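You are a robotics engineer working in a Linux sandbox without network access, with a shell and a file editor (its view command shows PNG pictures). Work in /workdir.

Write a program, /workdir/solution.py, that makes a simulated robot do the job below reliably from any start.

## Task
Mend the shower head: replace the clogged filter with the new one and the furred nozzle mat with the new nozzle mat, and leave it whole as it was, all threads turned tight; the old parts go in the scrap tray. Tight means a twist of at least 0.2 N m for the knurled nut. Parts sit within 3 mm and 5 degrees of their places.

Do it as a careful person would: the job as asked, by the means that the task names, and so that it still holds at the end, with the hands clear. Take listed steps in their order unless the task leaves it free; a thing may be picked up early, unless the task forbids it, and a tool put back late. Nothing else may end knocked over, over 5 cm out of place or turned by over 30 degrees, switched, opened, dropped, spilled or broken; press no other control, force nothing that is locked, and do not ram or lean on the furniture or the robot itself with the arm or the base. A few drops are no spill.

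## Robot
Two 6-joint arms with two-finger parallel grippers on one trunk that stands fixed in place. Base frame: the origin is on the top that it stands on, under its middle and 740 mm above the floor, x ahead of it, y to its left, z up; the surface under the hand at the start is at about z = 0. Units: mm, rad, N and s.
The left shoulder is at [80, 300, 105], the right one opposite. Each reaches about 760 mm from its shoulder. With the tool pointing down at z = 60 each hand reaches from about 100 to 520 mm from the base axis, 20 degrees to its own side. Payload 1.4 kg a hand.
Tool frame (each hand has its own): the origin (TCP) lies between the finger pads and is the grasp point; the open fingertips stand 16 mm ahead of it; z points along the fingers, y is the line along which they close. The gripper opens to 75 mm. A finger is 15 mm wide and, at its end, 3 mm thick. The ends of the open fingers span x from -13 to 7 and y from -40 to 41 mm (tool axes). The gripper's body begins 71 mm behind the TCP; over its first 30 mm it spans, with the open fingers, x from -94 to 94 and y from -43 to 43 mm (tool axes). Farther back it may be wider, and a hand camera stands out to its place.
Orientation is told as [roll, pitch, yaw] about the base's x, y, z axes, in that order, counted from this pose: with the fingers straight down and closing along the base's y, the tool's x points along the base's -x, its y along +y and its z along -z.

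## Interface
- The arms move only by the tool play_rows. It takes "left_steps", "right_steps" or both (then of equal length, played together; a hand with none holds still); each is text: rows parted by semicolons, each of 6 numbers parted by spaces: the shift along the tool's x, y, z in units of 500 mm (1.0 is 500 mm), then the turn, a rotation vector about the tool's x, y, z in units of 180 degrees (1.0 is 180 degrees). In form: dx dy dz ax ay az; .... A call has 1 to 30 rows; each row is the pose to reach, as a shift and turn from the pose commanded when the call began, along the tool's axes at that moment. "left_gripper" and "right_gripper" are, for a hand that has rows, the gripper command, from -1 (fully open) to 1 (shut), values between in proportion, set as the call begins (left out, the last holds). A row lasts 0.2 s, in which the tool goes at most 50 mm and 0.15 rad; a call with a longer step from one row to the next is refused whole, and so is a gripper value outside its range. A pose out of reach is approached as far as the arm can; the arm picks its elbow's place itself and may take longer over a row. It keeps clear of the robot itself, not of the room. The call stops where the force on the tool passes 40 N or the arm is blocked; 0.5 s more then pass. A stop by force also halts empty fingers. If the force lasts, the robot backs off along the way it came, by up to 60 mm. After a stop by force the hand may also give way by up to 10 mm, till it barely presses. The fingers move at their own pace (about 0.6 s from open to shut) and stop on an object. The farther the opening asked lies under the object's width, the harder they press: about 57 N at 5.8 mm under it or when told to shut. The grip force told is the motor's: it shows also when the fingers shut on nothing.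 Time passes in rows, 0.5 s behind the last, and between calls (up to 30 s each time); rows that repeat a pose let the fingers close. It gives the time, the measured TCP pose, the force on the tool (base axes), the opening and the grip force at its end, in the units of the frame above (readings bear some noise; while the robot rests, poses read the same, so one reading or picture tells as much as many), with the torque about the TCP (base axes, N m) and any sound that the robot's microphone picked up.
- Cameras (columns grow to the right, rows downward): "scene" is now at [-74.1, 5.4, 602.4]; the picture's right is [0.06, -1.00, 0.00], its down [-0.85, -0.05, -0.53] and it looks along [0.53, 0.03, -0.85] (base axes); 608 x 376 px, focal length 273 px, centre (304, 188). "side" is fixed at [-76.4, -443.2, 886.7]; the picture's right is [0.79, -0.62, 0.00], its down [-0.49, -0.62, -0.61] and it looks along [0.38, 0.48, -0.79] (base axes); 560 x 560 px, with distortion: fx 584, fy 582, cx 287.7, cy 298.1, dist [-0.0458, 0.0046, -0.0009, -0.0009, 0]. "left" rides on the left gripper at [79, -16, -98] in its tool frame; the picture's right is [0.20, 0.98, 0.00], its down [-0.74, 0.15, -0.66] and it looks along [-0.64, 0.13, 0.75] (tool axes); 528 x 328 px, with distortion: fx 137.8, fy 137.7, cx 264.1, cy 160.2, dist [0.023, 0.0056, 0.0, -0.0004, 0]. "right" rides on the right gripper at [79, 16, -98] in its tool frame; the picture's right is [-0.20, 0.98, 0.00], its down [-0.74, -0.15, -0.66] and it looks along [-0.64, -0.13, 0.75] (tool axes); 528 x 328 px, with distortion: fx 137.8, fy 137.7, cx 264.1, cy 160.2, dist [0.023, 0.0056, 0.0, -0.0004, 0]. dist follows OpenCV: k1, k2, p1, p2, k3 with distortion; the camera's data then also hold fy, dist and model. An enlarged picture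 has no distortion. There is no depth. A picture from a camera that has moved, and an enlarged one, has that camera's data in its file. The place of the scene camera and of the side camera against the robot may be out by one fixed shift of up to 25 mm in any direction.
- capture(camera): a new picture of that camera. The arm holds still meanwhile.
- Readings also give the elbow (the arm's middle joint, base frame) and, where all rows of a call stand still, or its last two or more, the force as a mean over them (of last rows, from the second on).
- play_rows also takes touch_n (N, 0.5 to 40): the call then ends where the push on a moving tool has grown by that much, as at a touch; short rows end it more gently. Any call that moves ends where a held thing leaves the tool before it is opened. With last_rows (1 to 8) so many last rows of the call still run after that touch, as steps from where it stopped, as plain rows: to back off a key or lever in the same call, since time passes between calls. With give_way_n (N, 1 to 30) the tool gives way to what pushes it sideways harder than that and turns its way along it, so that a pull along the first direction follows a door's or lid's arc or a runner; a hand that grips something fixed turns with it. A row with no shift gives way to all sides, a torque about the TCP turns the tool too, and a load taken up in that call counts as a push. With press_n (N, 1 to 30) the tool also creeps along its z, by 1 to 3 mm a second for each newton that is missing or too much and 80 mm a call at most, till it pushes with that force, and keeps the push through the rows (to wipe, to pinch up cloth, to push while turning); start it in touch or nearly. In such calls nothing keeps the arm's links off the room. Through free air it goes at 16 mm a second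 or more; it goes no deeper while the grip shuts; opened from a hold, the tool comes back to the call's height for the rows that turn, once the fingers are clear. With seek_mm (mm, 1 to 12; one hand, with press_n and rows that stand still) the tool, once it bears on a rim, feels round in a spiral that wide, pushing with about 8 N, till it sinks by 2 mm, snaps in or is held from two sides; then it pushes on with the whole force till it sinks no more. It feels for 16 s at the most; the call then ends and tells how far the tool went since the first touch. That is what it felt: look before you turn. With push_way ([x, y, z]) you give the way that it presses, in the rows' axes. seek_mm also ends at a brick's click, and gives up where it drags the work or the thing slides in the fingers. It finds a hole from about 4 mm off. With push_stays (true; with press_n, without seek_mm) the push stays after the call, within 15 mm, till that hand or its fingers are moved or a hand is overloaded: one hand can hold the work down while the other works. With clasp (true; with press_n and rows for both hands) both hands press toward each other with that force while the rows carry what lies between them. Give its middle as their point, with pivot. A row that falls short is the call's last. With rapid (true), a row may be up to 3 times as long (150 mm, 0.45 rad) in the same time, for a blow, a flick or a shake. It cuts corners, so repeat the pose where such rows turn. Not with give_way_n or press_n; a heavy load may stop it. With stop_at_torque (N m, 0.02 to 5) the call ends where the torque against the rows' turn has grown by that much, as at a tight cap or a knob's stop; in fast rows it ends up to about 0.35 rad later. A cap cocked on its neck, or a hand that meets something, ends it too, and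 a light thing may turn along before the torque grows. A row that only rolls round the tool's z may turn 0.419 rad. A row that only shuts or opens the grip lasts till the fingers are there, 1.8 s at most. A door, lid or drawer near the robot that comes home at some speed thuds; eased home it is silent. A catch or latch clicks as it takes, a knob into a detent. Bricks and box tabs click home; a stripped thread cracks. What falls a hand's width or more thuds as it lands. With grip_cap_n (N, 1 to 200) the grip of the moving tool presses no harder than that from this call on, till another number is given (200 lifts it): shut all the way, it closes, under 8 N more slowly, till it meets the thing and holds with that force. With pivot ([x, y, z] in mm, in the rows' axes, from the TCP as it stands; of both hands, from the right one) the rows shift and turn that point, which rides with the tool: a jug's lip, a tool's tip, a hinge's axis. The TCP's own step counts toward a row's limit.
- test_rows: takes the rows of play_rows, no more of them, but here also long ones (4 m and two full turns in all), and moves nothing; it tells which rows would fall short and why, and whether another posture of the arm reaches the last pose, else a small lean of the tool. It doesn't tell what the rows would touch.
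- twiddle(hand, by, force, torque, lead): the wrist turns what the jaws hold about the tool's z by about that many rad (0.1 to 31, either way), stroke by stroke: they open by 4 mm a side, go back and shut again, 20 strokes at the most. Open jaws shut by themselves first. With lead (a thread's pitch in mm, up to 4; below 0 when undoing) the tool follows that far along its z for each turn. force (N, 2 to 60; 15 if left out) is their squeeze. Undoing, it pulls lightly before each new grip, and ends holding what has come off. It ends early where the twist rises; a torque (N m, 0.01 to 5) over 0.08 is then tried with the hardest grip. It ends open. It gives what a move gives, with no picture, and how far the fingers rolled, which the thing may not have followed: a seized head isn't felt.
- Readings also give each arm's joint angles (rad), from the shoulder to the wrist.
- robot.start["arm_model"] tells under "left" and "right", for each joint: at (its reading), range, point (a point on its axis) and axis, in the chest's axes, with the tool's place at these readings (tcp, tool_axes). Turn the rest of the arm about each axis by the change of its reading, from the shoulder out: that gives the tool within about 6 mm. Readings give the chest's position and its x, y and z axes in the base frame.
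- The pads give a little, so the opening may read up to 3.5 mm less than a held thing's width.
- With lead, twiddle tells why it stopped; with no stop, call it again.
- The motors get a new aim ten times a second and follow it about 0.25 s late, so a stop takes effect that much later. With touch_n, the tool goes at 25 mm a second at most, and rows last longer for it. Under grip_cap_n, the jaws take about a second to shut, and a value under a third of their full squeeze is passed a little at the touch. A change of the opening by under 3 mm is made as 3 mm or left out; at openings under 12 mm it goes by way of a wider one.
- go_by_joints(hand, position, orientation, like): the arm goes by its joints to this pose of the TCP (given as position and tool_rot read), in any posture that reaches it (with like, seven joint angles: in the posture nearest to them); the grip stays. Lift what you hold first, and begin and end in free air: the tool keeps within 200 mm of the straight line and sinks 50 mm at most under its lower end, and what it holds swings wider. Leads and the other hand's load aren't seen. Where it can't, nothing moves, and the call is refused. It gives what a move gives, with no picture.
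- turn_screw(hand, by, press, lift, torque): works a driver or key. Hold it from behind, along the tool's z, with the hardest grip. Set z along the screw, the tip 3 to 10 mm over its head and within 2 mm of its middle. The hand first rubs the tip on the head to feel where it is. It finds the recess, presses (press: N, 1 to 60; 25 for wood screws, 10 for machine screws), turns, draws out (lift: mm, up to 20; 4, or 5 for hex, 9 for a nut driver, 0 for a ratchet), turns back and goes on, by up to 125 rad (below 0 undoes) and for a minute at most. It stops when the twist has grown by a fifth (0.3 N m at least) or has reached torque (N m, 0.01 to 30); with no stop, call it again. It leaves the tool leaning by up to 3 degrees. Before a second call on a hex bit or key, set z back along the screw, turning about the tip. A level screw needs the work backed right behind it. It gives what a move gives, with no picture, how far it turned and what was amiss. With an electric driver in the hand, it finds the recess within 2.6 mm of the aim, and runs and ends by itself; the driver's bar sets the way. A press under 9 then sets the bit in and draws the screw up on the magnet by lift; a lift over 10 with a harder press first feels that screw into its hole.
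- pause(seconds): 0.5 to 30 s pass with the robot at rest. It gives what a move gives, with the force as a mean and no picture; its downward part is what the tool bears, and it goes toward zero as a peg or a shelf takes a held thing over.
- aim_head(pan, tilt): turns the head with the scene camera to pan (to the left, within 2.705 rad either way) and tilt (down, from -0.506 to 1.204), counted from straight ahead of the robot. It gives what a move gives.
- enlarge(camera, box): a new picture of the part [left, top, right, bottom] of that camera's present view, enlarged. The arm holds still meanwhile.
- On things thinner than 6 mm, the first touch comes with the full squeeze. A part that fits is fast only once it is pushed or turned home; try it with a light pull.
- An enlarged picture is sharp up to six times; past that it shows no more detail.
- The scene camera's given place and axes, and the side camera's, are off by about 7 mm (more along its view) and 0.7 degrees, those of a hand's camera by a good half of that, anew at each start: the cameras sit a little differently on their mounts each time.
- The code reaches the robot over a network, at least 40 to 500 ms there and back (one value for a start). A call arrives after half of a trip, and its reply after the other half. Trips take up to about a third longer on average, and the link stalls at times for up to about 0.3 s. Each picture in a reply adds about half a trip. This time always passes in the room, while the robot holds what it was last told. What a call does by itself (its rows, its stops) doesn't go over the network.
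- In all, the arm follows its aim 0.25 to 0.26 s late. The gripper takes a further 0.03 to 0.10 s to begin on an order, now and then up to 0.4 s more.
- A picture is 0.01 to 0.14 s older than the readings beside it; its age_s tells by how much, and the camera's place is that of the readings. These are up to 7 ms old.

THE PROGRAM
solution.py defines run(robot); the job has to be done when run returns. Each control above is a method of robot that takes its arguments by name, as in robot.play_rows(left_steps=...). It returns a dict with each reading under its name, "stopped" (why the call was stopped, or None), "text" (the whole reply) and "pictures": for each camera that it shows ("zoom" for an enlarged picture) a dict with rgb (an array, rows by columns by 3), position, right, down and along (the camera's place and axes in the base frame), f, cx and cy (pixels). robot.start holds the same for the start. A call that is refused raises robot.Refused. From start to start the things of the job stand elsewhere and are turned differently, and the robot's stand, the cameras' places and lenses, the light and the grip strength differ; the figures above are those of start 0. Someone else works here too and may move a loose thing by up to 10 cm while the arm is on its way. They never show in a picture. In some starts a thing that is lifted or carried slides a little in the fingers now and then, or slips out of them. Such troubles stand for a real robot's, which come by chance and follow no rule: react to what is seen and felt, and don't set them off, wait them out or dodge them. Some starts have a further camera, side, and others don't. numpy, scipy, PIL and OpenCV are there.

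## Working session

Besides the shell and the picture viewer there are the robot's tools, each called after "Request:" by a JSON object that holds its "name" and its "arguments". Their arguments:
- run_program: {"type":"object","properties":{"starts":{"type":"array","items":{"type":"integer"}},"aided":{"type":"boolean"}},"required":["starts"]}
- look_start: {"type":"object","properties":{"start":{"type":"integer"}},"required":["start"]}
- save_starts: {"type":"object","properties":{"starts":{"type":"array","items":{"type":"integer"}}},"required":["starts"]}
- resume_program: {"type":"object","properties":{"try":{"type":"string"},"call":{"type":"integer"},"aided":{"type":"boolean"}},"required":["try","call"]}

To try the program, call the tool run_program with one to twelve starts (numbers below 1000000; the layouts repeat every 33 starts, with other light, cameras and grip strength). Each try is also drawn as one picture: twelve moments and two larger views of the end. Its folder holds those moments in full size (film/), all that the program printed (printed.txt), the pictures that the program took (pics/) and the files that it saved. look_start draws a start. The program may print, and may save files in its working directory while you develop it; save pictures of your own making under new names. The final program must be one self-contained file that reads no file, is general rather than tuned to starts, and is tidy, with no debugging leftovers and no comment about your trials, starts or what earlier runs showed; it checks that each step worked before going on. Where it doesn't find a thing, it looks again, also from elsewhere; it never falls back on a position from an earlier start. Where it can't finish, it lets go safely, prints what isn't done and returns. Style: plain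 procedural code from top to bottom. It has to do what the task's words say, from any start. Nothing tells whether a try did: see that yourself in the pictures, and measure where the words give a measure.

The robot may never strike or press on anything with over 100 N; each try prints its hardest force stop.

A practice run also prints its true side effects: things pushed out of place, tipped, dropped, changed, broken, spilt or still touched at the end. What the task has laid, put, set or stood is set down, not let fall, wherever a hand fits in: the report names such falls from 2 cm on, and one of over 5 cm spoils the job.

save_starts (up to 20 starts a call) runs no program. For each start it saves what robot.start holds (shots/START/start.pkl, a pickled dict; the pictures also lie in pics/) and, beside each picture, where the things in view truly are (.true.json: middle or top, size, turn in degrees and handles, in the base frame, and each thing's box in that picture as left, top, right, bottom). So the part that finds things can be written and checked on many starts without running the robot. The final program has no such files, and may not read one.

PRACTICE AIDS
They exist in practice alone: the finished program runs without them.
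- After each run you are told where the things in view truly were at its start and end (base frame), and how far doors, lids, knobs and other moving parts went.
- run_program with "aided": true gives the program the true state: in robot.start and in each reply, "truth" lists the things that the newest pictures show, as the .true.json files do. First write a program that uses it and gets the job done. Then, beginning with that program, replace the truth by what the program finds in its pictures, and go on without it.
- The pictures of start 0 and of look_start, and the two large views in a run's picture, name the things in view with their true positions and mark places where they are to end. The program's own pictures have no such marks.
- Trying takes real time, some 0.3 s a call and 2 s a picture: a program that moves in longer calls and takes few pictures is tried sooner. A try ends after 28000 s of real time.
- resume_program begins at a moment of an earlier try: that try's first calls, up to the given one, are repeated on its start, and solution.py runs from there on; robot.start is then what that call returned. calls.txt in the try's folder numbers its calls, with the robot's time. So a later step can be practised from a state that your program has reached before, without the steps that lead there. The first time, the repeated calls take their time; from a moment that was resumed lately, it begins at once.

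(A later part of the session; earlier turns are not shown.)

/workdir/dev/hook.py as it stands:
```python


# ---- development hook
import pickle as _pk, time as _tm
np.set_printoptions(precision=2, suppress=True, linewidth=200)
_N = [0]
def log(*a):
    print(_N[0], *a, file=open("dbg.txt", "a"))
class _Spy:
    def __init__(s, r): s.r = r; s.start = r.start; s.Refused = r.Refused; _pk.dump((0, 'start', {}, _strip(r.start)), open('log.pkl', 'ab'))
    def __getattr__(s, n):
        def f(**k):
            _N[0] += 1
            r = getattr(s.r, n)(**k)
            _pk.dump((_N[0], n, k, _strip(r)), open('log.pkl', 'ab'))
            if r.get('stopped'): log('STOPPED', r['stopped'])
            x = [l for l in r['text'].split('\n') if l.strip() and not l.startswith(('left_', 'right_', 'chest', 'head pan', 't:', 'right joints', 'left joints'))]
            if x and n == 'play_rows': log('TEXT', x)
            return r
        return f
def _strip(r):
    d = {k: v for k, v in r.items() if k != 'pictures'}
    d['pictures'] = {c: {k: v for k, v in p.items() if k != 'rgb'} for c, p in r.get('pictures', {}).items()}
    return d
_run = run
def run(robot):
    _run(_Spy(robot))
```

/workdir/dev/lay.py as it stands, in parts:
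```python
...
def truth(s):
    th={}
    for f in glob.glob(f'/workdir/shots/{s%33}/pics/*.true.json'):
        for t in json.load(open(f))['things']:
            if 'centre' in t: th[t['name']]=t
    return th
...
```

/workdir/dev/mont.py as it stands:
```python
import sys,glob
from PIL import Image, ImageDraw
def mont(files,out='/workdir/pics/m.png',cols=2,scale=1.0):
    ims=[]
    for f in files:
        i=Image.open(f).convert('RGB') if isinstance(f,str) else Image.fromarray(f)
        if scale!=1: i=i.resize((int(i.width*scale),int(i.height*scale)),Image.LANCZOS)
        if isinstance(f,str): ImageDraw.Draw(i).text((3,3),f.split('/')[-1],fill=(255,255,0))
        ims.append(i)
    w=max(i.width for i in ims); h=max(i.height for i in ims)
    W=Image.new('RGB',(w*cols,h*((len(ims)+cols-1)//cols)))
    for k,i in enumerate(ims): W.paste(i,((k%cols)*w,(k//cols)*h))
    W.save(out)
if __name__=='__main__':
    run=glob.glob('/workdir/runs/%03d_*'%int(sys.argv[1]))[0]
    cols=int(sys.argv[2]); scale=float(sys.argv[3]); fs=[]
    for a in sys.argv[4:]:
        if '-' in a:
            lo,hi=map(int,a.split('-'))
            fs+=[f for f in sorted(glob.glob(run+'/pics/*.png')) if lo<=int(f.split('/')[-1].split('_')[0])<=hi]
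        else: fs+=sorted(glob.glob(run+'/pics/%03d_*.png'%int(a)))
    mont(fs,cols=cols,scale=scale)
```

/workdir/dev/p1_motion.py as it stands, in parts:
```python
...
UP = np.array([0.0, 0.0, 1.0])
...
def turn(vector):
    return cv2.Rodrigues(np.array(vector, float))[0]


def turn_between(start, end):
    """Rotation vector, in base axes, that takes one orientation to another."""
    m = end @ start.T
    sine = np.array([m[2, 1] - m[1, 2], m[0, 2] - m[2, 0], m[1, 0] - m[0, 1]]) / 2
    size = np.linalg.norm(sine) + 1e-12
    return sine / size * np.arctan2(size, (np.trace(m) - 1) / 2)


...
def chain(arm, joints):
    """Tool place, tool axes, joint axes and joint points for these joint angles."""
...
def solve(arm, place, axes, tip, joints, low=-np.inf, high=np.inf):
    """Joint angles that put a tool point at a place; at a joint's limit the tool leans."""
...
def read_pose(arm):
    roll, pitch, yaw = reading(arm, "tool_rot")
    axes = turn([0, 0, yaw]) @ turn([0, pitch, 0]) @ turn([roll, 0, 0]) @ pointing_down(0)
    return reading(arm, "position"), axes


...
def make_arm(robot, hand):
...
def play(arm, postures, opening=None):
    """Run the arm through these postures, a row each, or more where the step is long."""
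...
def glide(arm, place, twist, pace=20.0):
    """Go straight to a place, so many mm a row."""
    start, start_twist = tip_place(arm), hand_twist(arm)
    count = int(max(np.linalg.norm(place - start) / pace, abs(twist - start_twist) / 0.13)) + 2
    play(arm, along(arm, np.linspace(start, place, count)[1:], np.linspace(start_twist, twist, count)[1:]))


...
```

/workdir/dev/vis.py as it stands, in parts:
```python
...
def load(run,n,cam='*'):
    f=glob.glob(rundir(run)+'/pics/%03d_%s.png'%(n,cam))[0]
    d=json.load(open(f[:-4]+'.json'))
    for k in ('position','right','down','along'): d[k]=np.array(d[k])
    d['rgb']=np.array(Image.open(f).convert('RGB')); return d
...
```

View /workdir/pics/m.png

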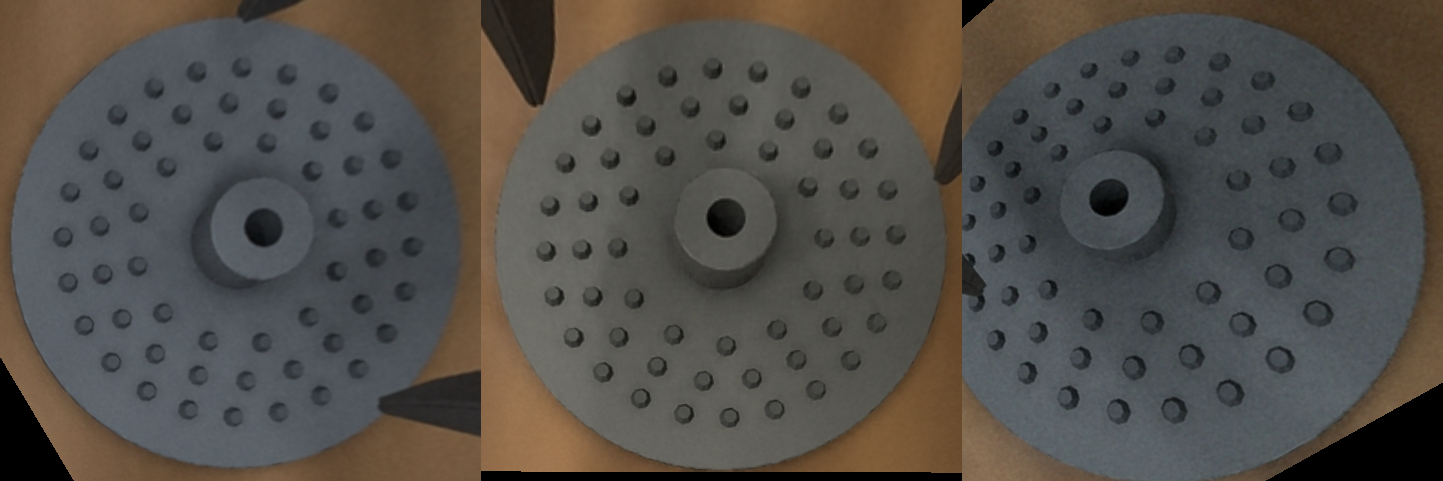

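```bash
cd /workdir/dev; cat > p2_vision.py <<'E'


# ---------------------------------------------------------------- pictures

def project(picture, points):
    """Pixel column and row of points, in a picture without distortion."""
    d = np.asarray(points, float) - picture["position"]
    depth = np.maximum(d @ picture["along"], 1.0)
    return np.stack([picture["cx"] - 0.5 + picture["f"] * (d @ picture["right"]) / depth,
                     picture["cy"] - 0.5 + picture["f"] * (d @ picture["down"]) / depth], -1)


def sight_lines(picture, pixels):
    x, y = np.moveaxis((pixels + 0.5 - [picture["cx"], picture["cy"]]) / picture["f"], -1, 0)
    return picture["along"] + x[..., None] * picture["right"] + y[..., None] * picture["down"]


def sample(image, pixels):
    pixels = np.clip(pixels, -9, 9999).astype(np.float32)
    return cv2.remap(image, pixels[..., 0], pixels[..., 1], cv2.INTER_LINEAR, borderValue=(np.nan,) * 3)


def prepared(picture):
    """The picture with its tones: shade, warmth and greenness, the last two free of shadows."""
    picture = {key: np.array(picture[key]) for key in ("rgb", "position", "right", "down", "along", "f", "cx", "cy")}
    red, green, blue = np.moveaxis(np.log(cv2.GaussianBlur(picture["rgb"].astype(np.float32), (0, 0), 0.7) + 15), -1, 0)
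    picture["tones"] = np.dstack([(red + green + blue) / 6, red - blue, 2 * green - red - blue])
    return picture


def grid(middle, half, step):
    ticks = np.arange(-int(half / step), int(half / step) + 1) * step
    x, y = np.meshgrid(ticks, ticks)
    return np.dstack([x, y, 0 * x]) + middle


def ring(radius, height, angles):
    return np.stack(np.broadcast_arrays(radius * np.cos(angles), radius * np.sin(angles), height), -1)


# ---------------------------------------------------------------- round parts

def roundness(picture, part, middle, half, step):
    """For each place of a level grid, how well the edges there follow the part's circles."""
    total, weights = 0.0, 0.0
    for radius, height in CIRCLES[part]:
        if radius < 3 * step:
            continue
        kernel = grid(0, radius + 2 * step, step) @ [1, 1j, 0]
        band = np.maximum(0, 1 - np.abs(np.abs(kernel) - radius) / step)
        wide = (int(half / step) + len(band) // 2 + 0.5) * step
        flat = cv2.GaussianBlur(sample(picture["tones"], project(picture, grid(middle + height * UP, wide, step))), (0, 0), 1)
        slope = np.nan_to_num(np.gradient(flat, axis=1) + 1j * np.gradient(flat, axis=0))
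        edges = (slope ** 2).sum(-1) / ((np.abs(slope) ** 2).sum(-1) + 0.03 ** 2)
        match = fftconvolve(edges, band * np.exp(-2j * np.angle(kernel)) / band.sum(), "valid").real
        total, weights = total + match * radius ** 0.5, weights + radius ** 0.5
    return total / weights


def peaks(score, count, apart):
    tops = np.argwhere(score >= cv2.dilate(score, np.ones((apart, apart))))
    return sorted(map(tuple, tops), key=lambda at: -score[at])[:count]


def edge_lines(picture, radius, height, place, axes, width):
    """Sight lines through the clearest edge within a width of a circle, all the way round."""
    offsets = np.linspace(-width, width, 41)
    angles = np.linspace(0, 2 * np.pi, int(20 * radius ** 0.5), endpoint=False)
    pixels = project(picture, place + ring(radius + offsets, height, angles[:, None]) @ axes.T)
    across = pixels[:, -1:] - pixels[:, :1]
    across /= np.linalg.norm(across, axis=-1, keepdims=True) + 1e-9
    jump = sample(picture["tones"], pixels + across) - sample(picture["tones"], pixels - across)
    jump = np.nan_to_num(np.linalg.norm(jump, axis=-1))
    crest = (jump[:, 1:-1] >= jump[:, :-2]) & (jump[:, 1:-1] >= jump[:, 2:]) & (jump[:, 1:-1] > 0.05)
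    best = (crest * (jump * np.exp(-(offsets / width) ** 2))[:, 1:-1]).argmax(1) + 1
    return sight_lines(picture, pixels[np.arange(len(angles)), best][crest.any(1)]), len(angles)


def fit_circles(picture, part, place, axes, widths):
    """Fit the part's circles to the picture: its place, its axes and the share of edge found."""
    circles = CIRCLES[part]
    pose = np.r_[place, 0, 0]

    def misses(pose):
        now = turn([*pose[3:], 0]) @ axes
        eye, result = (picture["position"] - pose[:3]) @ now, []
        for (radius, height), (lines, _) in zip(circles, found):
            lines = lines @ now
            points = eye + lines * (height - eye[2]) / lines[:, 2:]
            result.append(np.hypot(points[:, 0], points[:, 1]) - radius)
        return np.concatenate(result)

    def cost(pose):
        miss = misses(pose) / (width / 5)
        return np.r_[np.sign(miss) * np.sqrt(np.log1p(miss ** 2)), pose[3:] / 0.04]

    for width in widths:
        found = [edge_lines(picture, *circle, pose[:3], turn([*pose[3:], 0]) @ axes, width) for circle in circles]
        pose = least_squares(cost, pose, x_scale=[1, 1, 1, 0.02, 0.02], max_nfev=15).x
    share = (np.abs(misses(pose)) < widths[-1] / 3).sum() / sum(count for _, count in found)
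    return dict(place=pose[:3], axes=turn([*pose[3:], 0]) @ axes, share=share, picture=picture)


def fit_part(picture, part, guess, half, depth):
    """The best fit of the part within half across and depth up or down of a guess."""
    starts = []
    for rise in np.arange(-depth, depth + 1, 4.0):
        middle = guess + rise * UP
        score = roundness(picture, part, middle, half, 1.0)
        starts += [(score[at], grid(middle, half, 1.0)[at]) for at in peaks(score, 3, 5)]
    starts.sort(key=lambda start: -start[0])
    fits = [fit_circles(picture, part, place, np.eye(3), (3, 2.5, 2, 1.5, 1, 1)) for _, place in starts[:5]]
    return max(fits, key=lambda fit: fit["share"])


def round_shades(fit, radii, height, angles):
    points = fit["place"] + ring(np.array(radii)[:, None], height, angles) @ fit["axes"].T
    return sample(fit["picture"]["tones"], project(fit["picture"], points))


def mat_yaw(fit):
    """Direction of a lane between the nozzles, which comes again every sixth of a turn."""
    angles = np.radians(np.arange(0, 360, 0.5))
    score = np.zeros(len(angles))
    for radius, count in NOZZLE_RINGS:
        shade = round_shades(fit, radius + np.arange(-2, 2.1, 0.5), 5.0, angles)[..., 0].mean(0)
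        beside = round_shades(fit, [radius - 4.5, radius + 4.5], 5.0, angles)[..., 0].mean(0)
        wave = np.clip(np.nan_to_num(shade - beside), -0.15, 0.15) @ np.exp(-1j * count * angles)
        score += (wave * np.exp(1j * count * angles)).real
    return angles[score.argmax()]
E
cat > t7.py <<'E'
import pickle,glob,numpy as np,time,sys,lay
from mont import mont
np.set_printoptions(precision=2,suppress=True,linewidth=200)
exec(open('p1_motion.py').read()+open('p2_vision.py').read())
CIRCLES=dict(mat=[(57,3),(11.9,15),(4.4,15)],filter=[(21,10),(18,10),(5,10)],head=[(60,6.5),(50,6.5)])
NOZZLE_RINGS=((26,12),(35,18),(44,24))
def flat(fit,h,half,res):
    return np.nan_to_num(sample(fit['picture']['rgb'].astype(np.float32),project(fit['picture'],fit['place']+grid(h*UP,half,res)[::-1]@fit['axes'].T))).astype(np.uint8)
if __name__=='__main__':
  out={}
  for s in (34,37,44,53,55,62):
    for tag,part,name,z in (('nut','head','face frame',81),('mat','mat','new nozzle mat',0),('filter','filter','new filter',0)):
      for f in sorted(glob.glob('../runs/014_start%d/s_*_%s.pkl'%(s,tag))):
        p,(P,R),q,o,h=pickle.load(open(f,'rb')); T=lay.truth(s)[name]; g=np.r_[T['centre'][:2],z]; t=time.time()
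        F=fit_part(prepared(p),part,g,70,16)
        print(s,h[0],part,F['place']-g,np.degrees(turn_between(np.eye(3),F['axes']))[:2],'%.2f'%F['share'],'%.1fs'%(time.time()-t),'%.1f'%((np.degrees(mat_yaw(F))-T['yaw']+30)%60-30) if part=='mat' else '')
        out[f]=(part,F,g,q,h,s)
  pickle.dump(out,open('/tmp/fits.pkl','wb'))
E
python3 t7.py
```

```text
34 r head [ -0.34 -21.73   0.87] [-2.79  1.72] 0.74 0.3s 
34 r head [ -0.01 -20.27   1.43] [-3.42  1.87] 0.74 0.3s 
34 r head [-0.73 -9.06  2.1 ] [-2.61  1.49] 0.83 0.3s 
34 r head [ 7.34 -8.24 -0.6 ] [-2.58  1.11] 0.81 0.3s 
34 l mat [-1.18 -1.48  4.33] [-0.39  1.07] 0.90 0.3s -6.5
34 l mat [ 0.51 -2.09  4.39] [-0.31  1.3 ] 0.90 0.3s -6.5
34 l filter [-5.81 -0.86 20.4 ] [0.4 0.9] 0.87 0.2s 
34 l filter [-5.84 -1.85 14.8 ] [-0.36  2.44] 0.80 0.2s 
37 l head [ 0.07  3.21 -2.01] [0.96 3.33] 0.81 0.3s 
37 l head [ 1.89  3.02 -2.16] [1.19 3.27] 0.85 0.3s 
37 l head [-4.53  7.03  0.04] [1.55 3.11] 0.81 0.3s 
37 l head [-1.63 15.77 -2.71] [1.66 3.49] 0.84 0.3s 
37 l mat [ -1.73 -10.82  -3.17] [-1.05  3.23] 0.93 0.3s -11.5
37 l mat [ 3.68 -8.18 -3.23] [-1.19  3.3 ] 0.93 0.3s 7.0
44 r head [-6.86 -9.21 10.7 ] [1.91 0.46] 0.91 0.3s 
44 r head [-6.78 -8.94 11.08] [1.69 0.76] 0.80 0.3s 
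44 r head [-9.3   5.34 12.32] [2.02 0.65] 0.83 0.3s 
44 r head [ 5.33 10.35 13.43] [1.81 0.28] 0.87 0.3s 
44 r mat [ -7.28 -11.14  15.2 ] [1.46 2.08] 0.90 0.3s -14.5
44 r mat [ -5.87 -12.49  15.02] [1.24 2.07] 0.95 0.3s -14.5
44 r filter [ -7.91 -12.74  26.76] [1.19 1.7 ] 0.89 0.2s 
44 r filter [-10.8   -2.96   0.87] [1.09 1.48] 0.75 0.2s 
53 r head [ 7.26 -4.    5.68] [0.98 0.25] 0.69 0.3s 
53 r head [ 6.36 -2.64  6.06] [-0.53  0.08] 0.78 0.3s 
53 r head [ 2.64 -5.27  5.55] [-0.5  -0.63] 0.81 0.3s 
53 r head [-0.64 -2.81  4.85] [-1.   -0.07] 0.81 0.3s 
53 l mat [16.97 -5.2  -6.04] [-0.37 -5.88] 0.88 0.3s 11.0
53 l mat [ 7.46 -4.21 -6.58] [-0.46 -5.64] 0.89 0.3s 11.0
53 r filter [  5.35 -10.09  19.96] [1.55 0.28] 0.88 0.2s 
55 r head [-20.41  23.7   -1.21] [4.18 1.99] 0.76 0.3s 
55 r head [-20.11  22.36  -1.04] [4.17 1.83] 0.77 0.3s 
55 r head [-7.11 26.53 -2.35] [ 4.12 -0.23] 0.76 0.3s 
55 r head [ 2.98 16.39 -0.4 ] [ 3.66 -0.51] 0.87 0.3s 
55 r mat [13.65  6.39 -5.27] [ 0.31 -3.37] 0.74 0.3s -9.0
55 r mat [ 7.18  5.86 -5.18] [-0.11 -2.96] 0.81 0.3s 9.0
55 r filter [-2.2  21.02 12.09] [ 3.75 -0.9 ] 0.83 0.2s 
55 r filter [-5.15 16.45  6.09] [ 2.84 -1.72] 0.89 0.2s 
62 r head [-2.77  1.75  5.8 ] [2.96 1.28] 0.73 0.3s 
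62 r head [-2.51  1.18  6.21] [2.06 0.75] 0.84 0.3s 
62 r head [-5.49  6.16  6.03] [ 2.65 -0.49] 0.83 0.3s 
62 r head [-0.01  9.17  6.19] [ 1.6  -0.99] 0.82 0.3s 
62 l mat [-5.99  5.43  2.56] [0.83 1.66] 0.92 0.3s -9.5
62 l mat [ 45.52 -12.59   0.88] [0.75 1.65] 0.76 0.3s -9.0
62 l filter [-7.9  -2.21 14.73] [0.86 1.41] 0.85 0.2s 
62 l filter [-5.37 -2.93  9.81] [-0.13  2.83] 0.78 0.2s 
```

```bash
cd /workdir/dev; cat > t8.py <<'E'
from t7 import *
out=pickle.load(open('/tmp/fits.pkl','rb')); L=[]
print({k:v['size'] for k,v in lay.truth(0).items()})
angles=np.radians(np.arange(0,360,.5))
for f,(part,F,g,q,h,s) in out.items():
    if part=='mat':
        T=lay.truth(s)['new nozzle mat']; o=[]
        for radius,count in NOZZLE_RINGS:
            shade = round_shades(F, radius + np.arange(-2, 2.1, 0.5), 5.0, angles)[..., 0].mean(0)
            beside = round_shades(F, [radius - 4.5, radius + 4.5], 5.0, angles)[..., 0].mean(0)
            w=np.clip(np.nan_to_num(shade-beside),-.15,.15)@np.exp(-1j*count*(angles-np.radians(T['yaw'])))
            o+=[abs(w),-np.degrees(np.angle(-w))/count]
        print(s,np.array(o))
for part,half,h,res,ks in (('filter',30,10,.15,(1,6)),('head',62,3,.31,(2,)),('head',20,30,.1,(2,10,14))):
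    Fs=[v[1] for v in out.values() if v[0]==part]
    L+=[flat(Fs[k],h,half,res) for k in ks]
mont(L,cols=3)
E
python3 t8.py
```

```text
{'new filter': [44.0, 44.0, 10.0], 'new nozzle mat': [114.0, 111.0, 15.0], 'face frame': [120.0, 120.0, 16.0], 'knurled nut': [27.0, 27.0, 16.0], 'furred nozzle mat': [114.0, 111.0, 15.0], 'scrap tray': [200.0, 160.0, 25.0], 'shower head leaflet': [420.0, 193.0, 265.0]}
34 [22.05  2.53 23.49  2.55 23.1   2.44]
34 [23.96  2.65 24.86  2.55 24.9   2.56]
37 [24.21 -2.18 25.58 -2.19 25.35 -2.21]
37 [25.22 -2.37 26.05 -2.22 26.54 -2.25]
44 [24.77 -5.37 25.83 -5.51 26.7  -5.45]
44 [24.77 -5.26 26.32 -5.22 26.85 -5.29]
53 [21.99  1.59 24.77  1.74 24.05  1.74]
53 [25.34  1.77 25.07  1.74 25.14  1.8 ]
55 [23.34  0.11 23.72  0.04 24.05  0.05]
55 [25.26 -0.14 27.28 -0.16 26.85 -0.09]
62 [22.06 -0.3  21.97 -0.4  22.66 -0.34]
62 [17.25  0.75 17.33 -0.1  18.99  0.06]
```

View /workdir/pics/m.png

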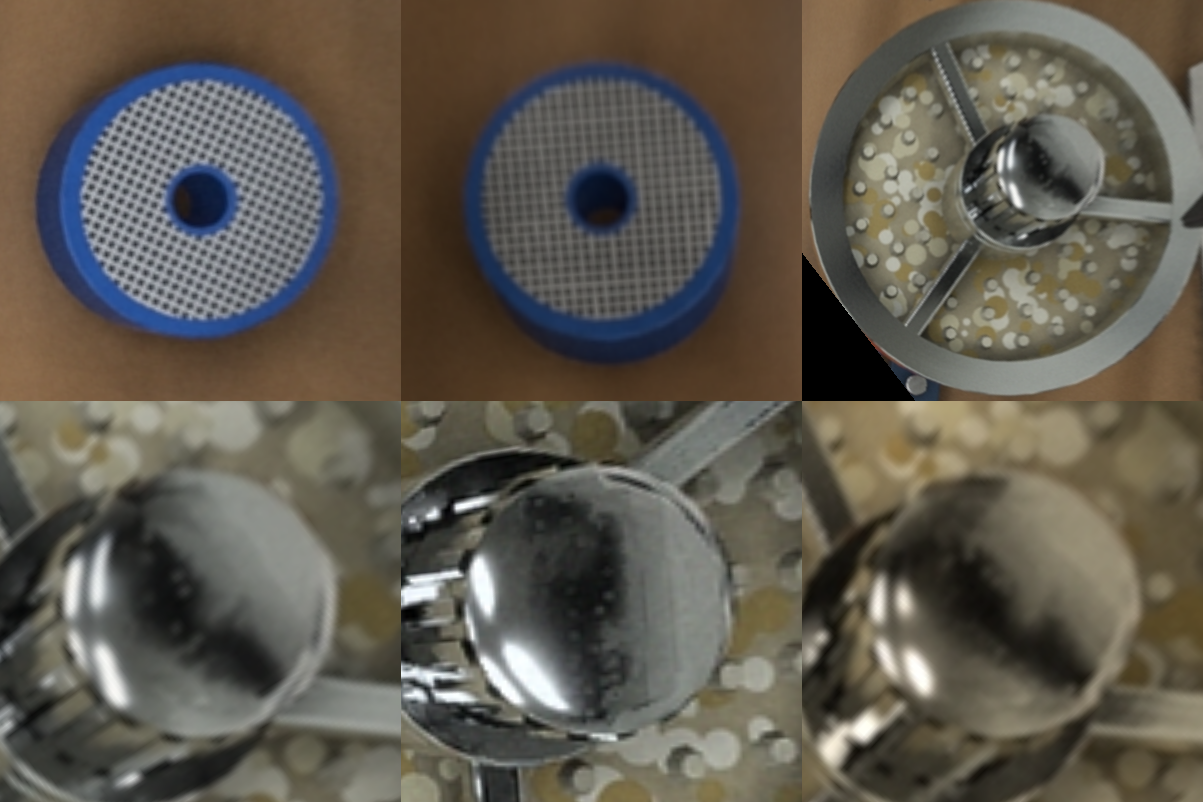

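```bash
cd /workdir/dev; cat >> p2_vision.py <<'E'


def fingertip_pixels(grey, behind):
    """The topmost pixel of each dark shape that reaches into the picture from below."""
    darker = grey < 0.88 * behind
    if not darker.any():
        return []
    finger = darker & (grey < (behind + np.median(grey[darker])) / 2)
    finger = cv2.morphologyEx(finger.astype(np.uint8), cv2.MORPH_OPEN, np.ones((3, 3)))
    count, labels, stats, _ = cv2.connectedComponentsWithStats(finger)
    tips = []
    for label in range(1, count):
        top, area = stats[label, [cv2.CC_STAT_TOP, cv2.CC_STAT_AREA]]
        if area > 500:
            tips.append([np.nonzero(labels[top:top + 6] == label)[1].mean(), top - 0.5])
    return tips


def lens_shift(shots):
    """How far a hand camera sits from its given place, from the fingertips in its pictures."""
    greys = [cv2.GaussianBlur(picture["rgb"].mean(2), (0, 0), 1) for picture, _, _ in shots]
    seen = [np.reshape(fingertip_pixels(grey, np.max(greys, 0)) or [-999, -999], (-1, 2)) for grey in greys]

    def misses(shift):
        result = []
        for (picture, (tcp, axes), opening), pixels in zip(shots, seen):
            for side in (-1, 1):
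                offsets = project(picture, tcp + axes @ ([6, side * (opening / 2 + 1.65), 15.5] - shift)) - pixels
                result.append(min(offsets, key=np.linalg.norm))
        return np.ravel(result)

    fits = [least_squares(misses, [x, y, 0.0], loss="cauchy", f_scale=2) for x in (-6, 0, 6) for y in (-5, 0, 5)]
    best = min(fits, key=lambda fit: fit.cost)
    agreeing = (np.linalg.norm(best.fun.reshape(-1, 2), axis=1) < 2.5).sum()
    return best.x if agreeing >= 2 * len(shots) - 1 and np.abs(best.x).max() < 15 else None
E
cat > t9.py <<'E'
from t7 import *
import t7
t7.CIRCLES['filter']=[(22,10),(19,10),(5.4,10)]
D={}
for s in (34,37,44,53,55,62):
    fs=sorted(glob.glob('../runs/014_start%d/s_*_tips.pkl'%s))
    for h,ff in (('left',fs[:3]),('right',fs[3:])):
        sh=[]
        for f in ff:
            p,PR,q,o,_=pickle.load(open(f,'rb')); sh.append((prepared(p),PR,o))
        lens=lens_shift(sh); print(s,h,lens,end='; ')
        if lens is None: continue
        obs=[]
        for tag,part,name,z in (('nut','head','face frame',81),('mat','mat','new nozzle mat',0),('filter','filter','new filter',0)):
          for f in sorted(glob.glob('../runs/014_start%d/s_*_%s.pkl'%(s,tag))):
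            p,(P,R),q,o,hh=pickle.load(open(f,'rb')); T=lay.truth(s)[name]; g=np.r_[T['centre'][:2],z]
            if hh!=h: continue
            F=fit_part(prepared(p),part,g,70,20)
            if np.linalg.norm(F['place']-g)>40: continue
            obs.append((part,q,(F['place']-P)@R+lens,F['axes'][:,2]@R,g))
        D[s,h]=obs
    print()
pickle.dump(D,open('/tmp/obs.pkl','wb'))
E
python3 t9.py; cat > t10.py <<'E'
from t7 import *
D=pickle.load(open('/tmp/obs.pkl','rb'))
class Rb: start=pickle.load(open('../shots/0/start.pkl','rb'))
for (s,h),obs in D.items():
    if len(obs)<5: continue
    arm=make_arm(Rb,h)
    def res(d):
        o=[]
        for part,q,c,n,g in obs:
            P,R=chain(arm,q+d)[:2]; o.append(np.r_[P+R@c-g,np.degrees(R@n)[:2]*(2 if part!='filter' else .2)])
        return np.r_[np.ravel(o),d/.05]
    r=least_squares(res,np.zeros(7)); print(s,h,np.degrees(r.x))
    for o,e in zip(obs,r.fun[:-7].reshape(-1,5)): print('   ',o[0],e.round(1))
E
python3 t10.py
```

```text
34 left [-0.09  3.69  4.06]; 34 right [ 1.18 -5.27  1.16]; 
37 left None; 37 right [ 3.79 -1.98 -1.26]; 
44 left [ 2.28  2.86 -3.26]; 44 right None; 
53 left [ 4.44 -2.25 -6.38]; 53 right [-2.45  0.37  5.02]; 
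55 left [ 2.84 -0.42  2.11]; 55 right [ 8.3  -1.85 -4.73]; 
62 left [-1.92 -0.65  2.34]; 62 right [-2.26 -3.95  3.11]; 
53 right [ 0.5  -0.07  0.    0.3  -0.42 -0.43  0.99]
    head [ 1.1 -0.6 -0.7  1.1 -2.6]
    head [ 0.3  0.6 -0.3  0.8  0.4]
    head [-0.5  0.3 -0.5 -0.7  0.3]
    head [-1.   0.5 -0.9  0.3  1.2]
    filter [ 0.1 -0.5  2.4  0.3 -0.4]
55 right [-1.37  1.05  0.   -0.1   2.08  1.02 -1.97]
    head [-4.8  8.8  1.4  2.9 -2. ]
    head [-4.8  8.3  1.7  2.7 -2. ]
    head [-2.9  4.5  0.8 -0.1 -1.8]
    head [-4.3  2.   1.4  0.7 -1.1]
    mat [-7.7 -8.4 -1.4 -0.4  0.1]
    mat [-10.3  -8.   -1.1   0.4   1. ]
    filter [-0.1 -1.2  1.3  0.5 -0.6]
    filter [-1.6 -2.5  0.1 -0.  -0. ]
```

```bash
cd /workdir/dev; cat > d2.py <<'E'
def run(robot):
    arm=make_arm(robot,'right'); eye=np.array(robot.start['pictures']['scene']['position'])
    glide(arm,np.array([330,-300,150.]),0,30)
    P=np.array([330,-60,300.]); v=(P-eye)/np.linalg.norm(P-eye)
    z=np.array([.45,1,-.35]); z-=v*(z@v); z/=np.linalg.norm(z)
    for k,x in enumerate((v,np.cross(v,z))):
        R=np.c_[x,np.cross(z,x),z]; lo,hi=arm['model']['range'].T
        q=solve(arm,P,R,np.zeros(3),arm['joints'],lo,hi); log(q)
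        play(arm,list(np.linspace(arm['joints'],q,25))+[q]*2,60)
        p=robot.start['pictures']['scene']; c=project(prepared(p),P-z*60)
        p=robot.enlarge(camera='scene',box=[int(a) for a in (c[0]-110,max(0,c[1]-75),c[0]+110,c[1]+75)])['pictures']['zoom']
        _pk.dump((p,read_pose(arm)),open('g%d.pkl'%k,'wb'))
E
cat p1_motion.py p2_vision.py d2.py hook.py > ../solution.py
```

```text
(no output)
```

Request:
{"name": "run_program", "arguments": {"starts": [0], "aided": true}}

```text
start 0: the program ran to its end; ended at 15 s after 5 calls; force stops 0; side effects: none; picture: runs/015_start0/film.png
truly, at the start (base frame, mm): new filter middle [228.0, 116.0, 5.0], turned 20.0 degrees; new nozzle mat middle [418.0, 229.0, 8.0], turned -94.0 degrees; face frame middle [283.0, -13.0, 89.0], turned -90.0 degrees; knurled nut middle [283.0, -13.0, 105.0], turned -90.0 degrees; furred nozzle mat middle [283.0, -13.0, 85.0], turned -90.0 degrees; scrap tray top [300.0, -274.0, 4.0], turned -117.0 degrees; scrap tray middle [300.0, -274.0, 13.0], turned -117.0 degrees; shower head leaflet middle [619.0, 89.0, 133.0], turned -94.0 degrees
truly, at the end (base frame, mm): new filter middle [228.0, 116.0, 5.0], turned 20.0 degrees; new nozzle mat middle [418.0, 229.0, 8.0], turned -94.0 degrees; face frame middle [283.0, -13.0, 89.0], turned -90.0 degrees; knurled nut middle [283.0, -13.0, 105.0], turned -90.0 degrees; furred nozzle mat middle [283.0, -13.0, 85.0], turned -90.0 degrees; scrap tray top [300.0, -274.0, 4.0], turned -117.0 degrees; shower head leaflet middle [619.0, 89.0, 133.0], turned -94.0 degrees; scrap tray middle [300.0, -274.0, 13.0], turned -117.0 degrees
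```

```bash
cd /workdir/dev; cat ../runs/015*/dbg.txt; cat > t11.py <<'E'
from t7 import *
L=[]
for k in (0,1):
    p,(P,R)=pickle.load(open('../runs/015_start0/g%d.pkl'%k,'rb')); p=prepared(p)
    u,w=np.meshgrid(np.arange(-125,125,.5),np.arange(-190,40,.5))
    im=np.nan_to_num(sample(p['rgb'].astype(np.float32),project(p,P+u[...,None]*R[:,1-k]+w[...,None]*R[:,2])))
    im=(255*(im/255)**.6).astype(np.uint8); im[np.ix_(np.arange(20,460,40),np.arange(10,500,4))]=(255,255,0); im[np.ix_(np.arange(20,460,4),np.arange(10,500,40))]=(255,255,0); cv2.circle(im,(250,380),4,(255,0,0),-1); L.append(im)
mont(L)
E
python3 t11.py
```

```text
1 [ 0.35 -0.43  0.    2.21 -0.01  0.46 -1.11]
3 [ 0.31 -0.14  0.    2.57 -1.25  0.31 -2.06]
```

View /workdir/pics/m.png

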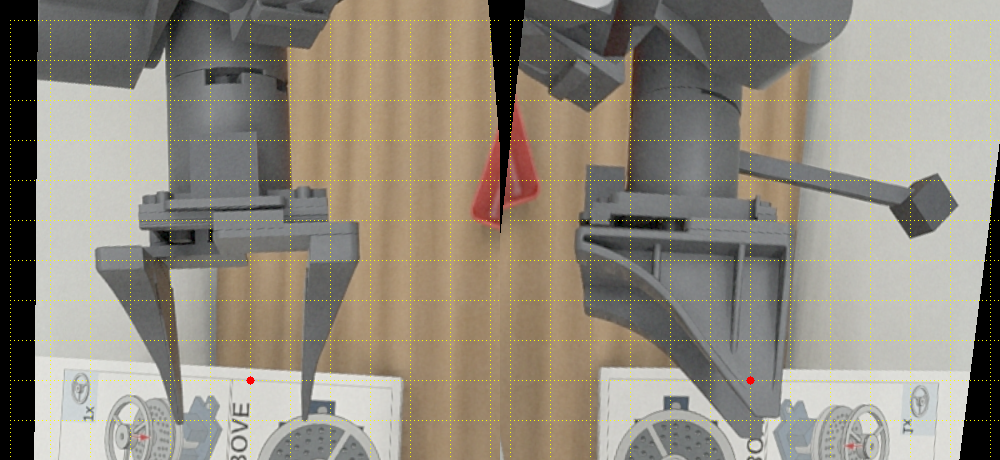

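```bash
cd /workdir/dev
cat > t12.py <<'E'
from t7 import *
CIRCLES['filter']=[(22,10),(19,10),(5.4,10)]
A={}
for s in range(33):
    st=pickle.load(open('../shots/%d/start.pkl'%s,'rb')); p=prepared(st['pictures']['scene']); T=lay.truth(s)
    flat_=sample(p['tones'],project(p,grid([200,0,0],400,2.5))).reshape(-1,3); flat_=flat_[~np.isnan(flat_[:,0])]
    w=flat_[(flat_[:,1]>.4)&(flat_[:,2]>-.3)]; wood=np.median(w,0); A.setdefault('wood',[]).append(wood); A.setdefault('wood lo',[]).append(np.percentile(w,1,axis=0)-wood); A.setdefault('wood hi',[]).append(np.percentile(w,99,axis=0)-wood)
    for part,name,z,rr,h in (('head','face frame',81,(25,35,42),0),('mat','new nozzle mat',0,(25,35,50),3),('filter','new filter',0,(8,14,18),10)):
        g=np.r_[T[name]['centre'][:2],z]; sc=roundness(p,part,g,45,2.); at=peaks(sc,1,5)[0]; c=grid(g,45,2.)[at]
        t=np.nanmedian(round_shades(dict(place=c,axes=np.eye(3),picture=p),rr,h,np.arange(40)*.157).reshape(-1,3),0)
        A.setdefault(part,[]).append(np.r_[t-wood,sc[at],(c-g)[:2]])
    A.setdefault('tray',[]).append(np.median(sample(p['tones'],project(p,grid(np.array(T['scrap tray']['centre']),40,4))).reshape(-1,3),0)-wood)
for k,v in A.items(): print(k); print(np.percentile(v,[0,10,50,90,100],axis=0).T)
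E
python3 t12.py
```

```text
wood
[[2.27 2.29 2.33 2.39 2.47]
 [0.43 0.5  0.6  0.67 0.8 ]
 [0.03 0.07 0.11 0.13 0.17]]
wood lo
[[-0.37 -0.26 -0.18 -0.16 -0.15]
 [-0.37 -0.23 -0.17 -0.09 -0.03]
 [-0.18 -0.13 -0.1  -0.06 -0.05]]
wood hi
[[0.1  0.12 0.14 0.17 0.2 ]
 [0.06 0.07 0.08 0.08 0.13]
 [0.03 0.03 0.03 0.04 0.06]]
head
[[  0.02   0.06   0.13   0.15   0.17]
 [ -0.37  -0.37  -0.36  -0.33  -0.25]
 [  0.03   0.03   0.04   0.05   0.07]
 [  0.5    0.64   0.69   0.76   0.78]
 [-12.    -5.6    6.    17.6   26.  ]
 [-24.   -15.6    0.     8.    20.  ]]
mat
[[ -0.04  -0.03  -0.01   0.02   0.05]
 [ -0.63  -0.63  -0.62  -0.61  -0.49]
 [ -0.06  -0.06  -0.05  -0.05  -0.02]
 [  0.39   0.67   0.74   0.76   0.77]
 [-14.    -6.     4.    17.6   22.  ]
 [-24.   -12.     4.    13.6   22.  ]]
filter
[[  0.04   0.06   0.11   0.16   0.17]
 [ -0.66  -0.66  -0.65  -0.54  -0.52]
 [ -0.12  -0.11  -0.1   -0.07  -0.04]
 [  0.43   0.68   0.86   0.88   0.9 ]
 [-12.    -5.6    4.    16.    22.  ]
 [-22.   -10.     4.    13.6   28.  ]]
tray
[[-0.14 -0.13 -0.09 -0.02  0.25]
 [-0.51  0.34  0.53  0.55  0.58]
 [-0.97 -0.96 -0.94 -0.72 -0.07]]
```

```bash
cd /workdir; tail -12 runs/013_start0/dbg.txt | cut -c1-200; cat runs/013_start0/printed.txt | head
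```

```text
52 turned 2 [ 2.43  0.32 35.41] yaw -24.2 [3.1, 3.6, 2.6] [0.06, 0.09, 0.08] 25.9 [([283.0, -13.0, 111.0], 21.0, 0)] []
53 pull [ 2.5  -0.49 35.13] yaw -24.2 [-3.5, -3.9, -4.8] [0.38, -0.04, -0.01] 25.9  []
115 turned 17 [ 2.38  0.3  28.9 ] yaw -24.2 [4.7, 7.2, 2.1] [-0.36, 0.22, 0.11] 25.8 [([283.0, -13.0, 105.0], 54.0, 0)] []
117 open [ 2.32  0.44 28.99] yaw -24.6 [1.6, 2.4, 1.3] [0.02, 0.05, -0.01] 40.8 [([283.0, -13.0, 105.0], 54.0, 0)] []
121 turned 18 [-0.67  0.4  28.99] yaw -22.4 [0.9, 1.3, 1.2] [0.28, -0.15, 0.32] 25.6 [([283.0, -13.0, 105.0], -15.0, 0)] []
123 open [-0.55  1.33 28.67] yaw -23.9 [1.9, 0.2, -0.2] [0.01, -0.03, 0.11] 41.7 [([283.0, -13.0, 105.0], -15.0, 0)] []
127 turned 19 [-0.57 -0.53 29.22] yaw -22.5 [-2.4, -2.3, -0.7] [-0.2, 0.03, 0.25] 25.6 [([283.0, -13.0, 105.0], -15.0, 0)] []
129 open [-0.07  0.56 29.51] yaw -24.0 [-1.1, -1.4, -0.3] [0.0, -0.01, 0.04] 41.7 [([283.0, -13.0, 105.0], -15.0, 0)] []
133 turned 20 [-0.05  0.43 27.81] yaw -22.3 [2.3, 3.9, 1.2] [0.27, -0.03, 0.33] 25.8 [([283.0, -13.0, 105.0], -16.0, 0)] []
135 open [-0.79  0.78 28.18] yaw -24.7 [0.8, 1.0, -0.1] [0.02, -0.03, 0.04] 40.8 [([283.0, -13.0, 105.0], -16.0, 0)] []
139 turned 21 [-0.49  0.53 28.7 ] yaw -22.0 [2.7, 1.2, 0.7] [0.31, -0.15, 0.28] 25.8 [([283.0, -13.0, 105.0], -17.0, 0)] []
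141 open [-0.6   1.46 28.47] yaw -24.0 [1.0, 1.9, 1.0] [-0.01, -0.03, 0.05] 40.8 [([283.0, -13.0, 105.0], -17.0, 0)] []
```

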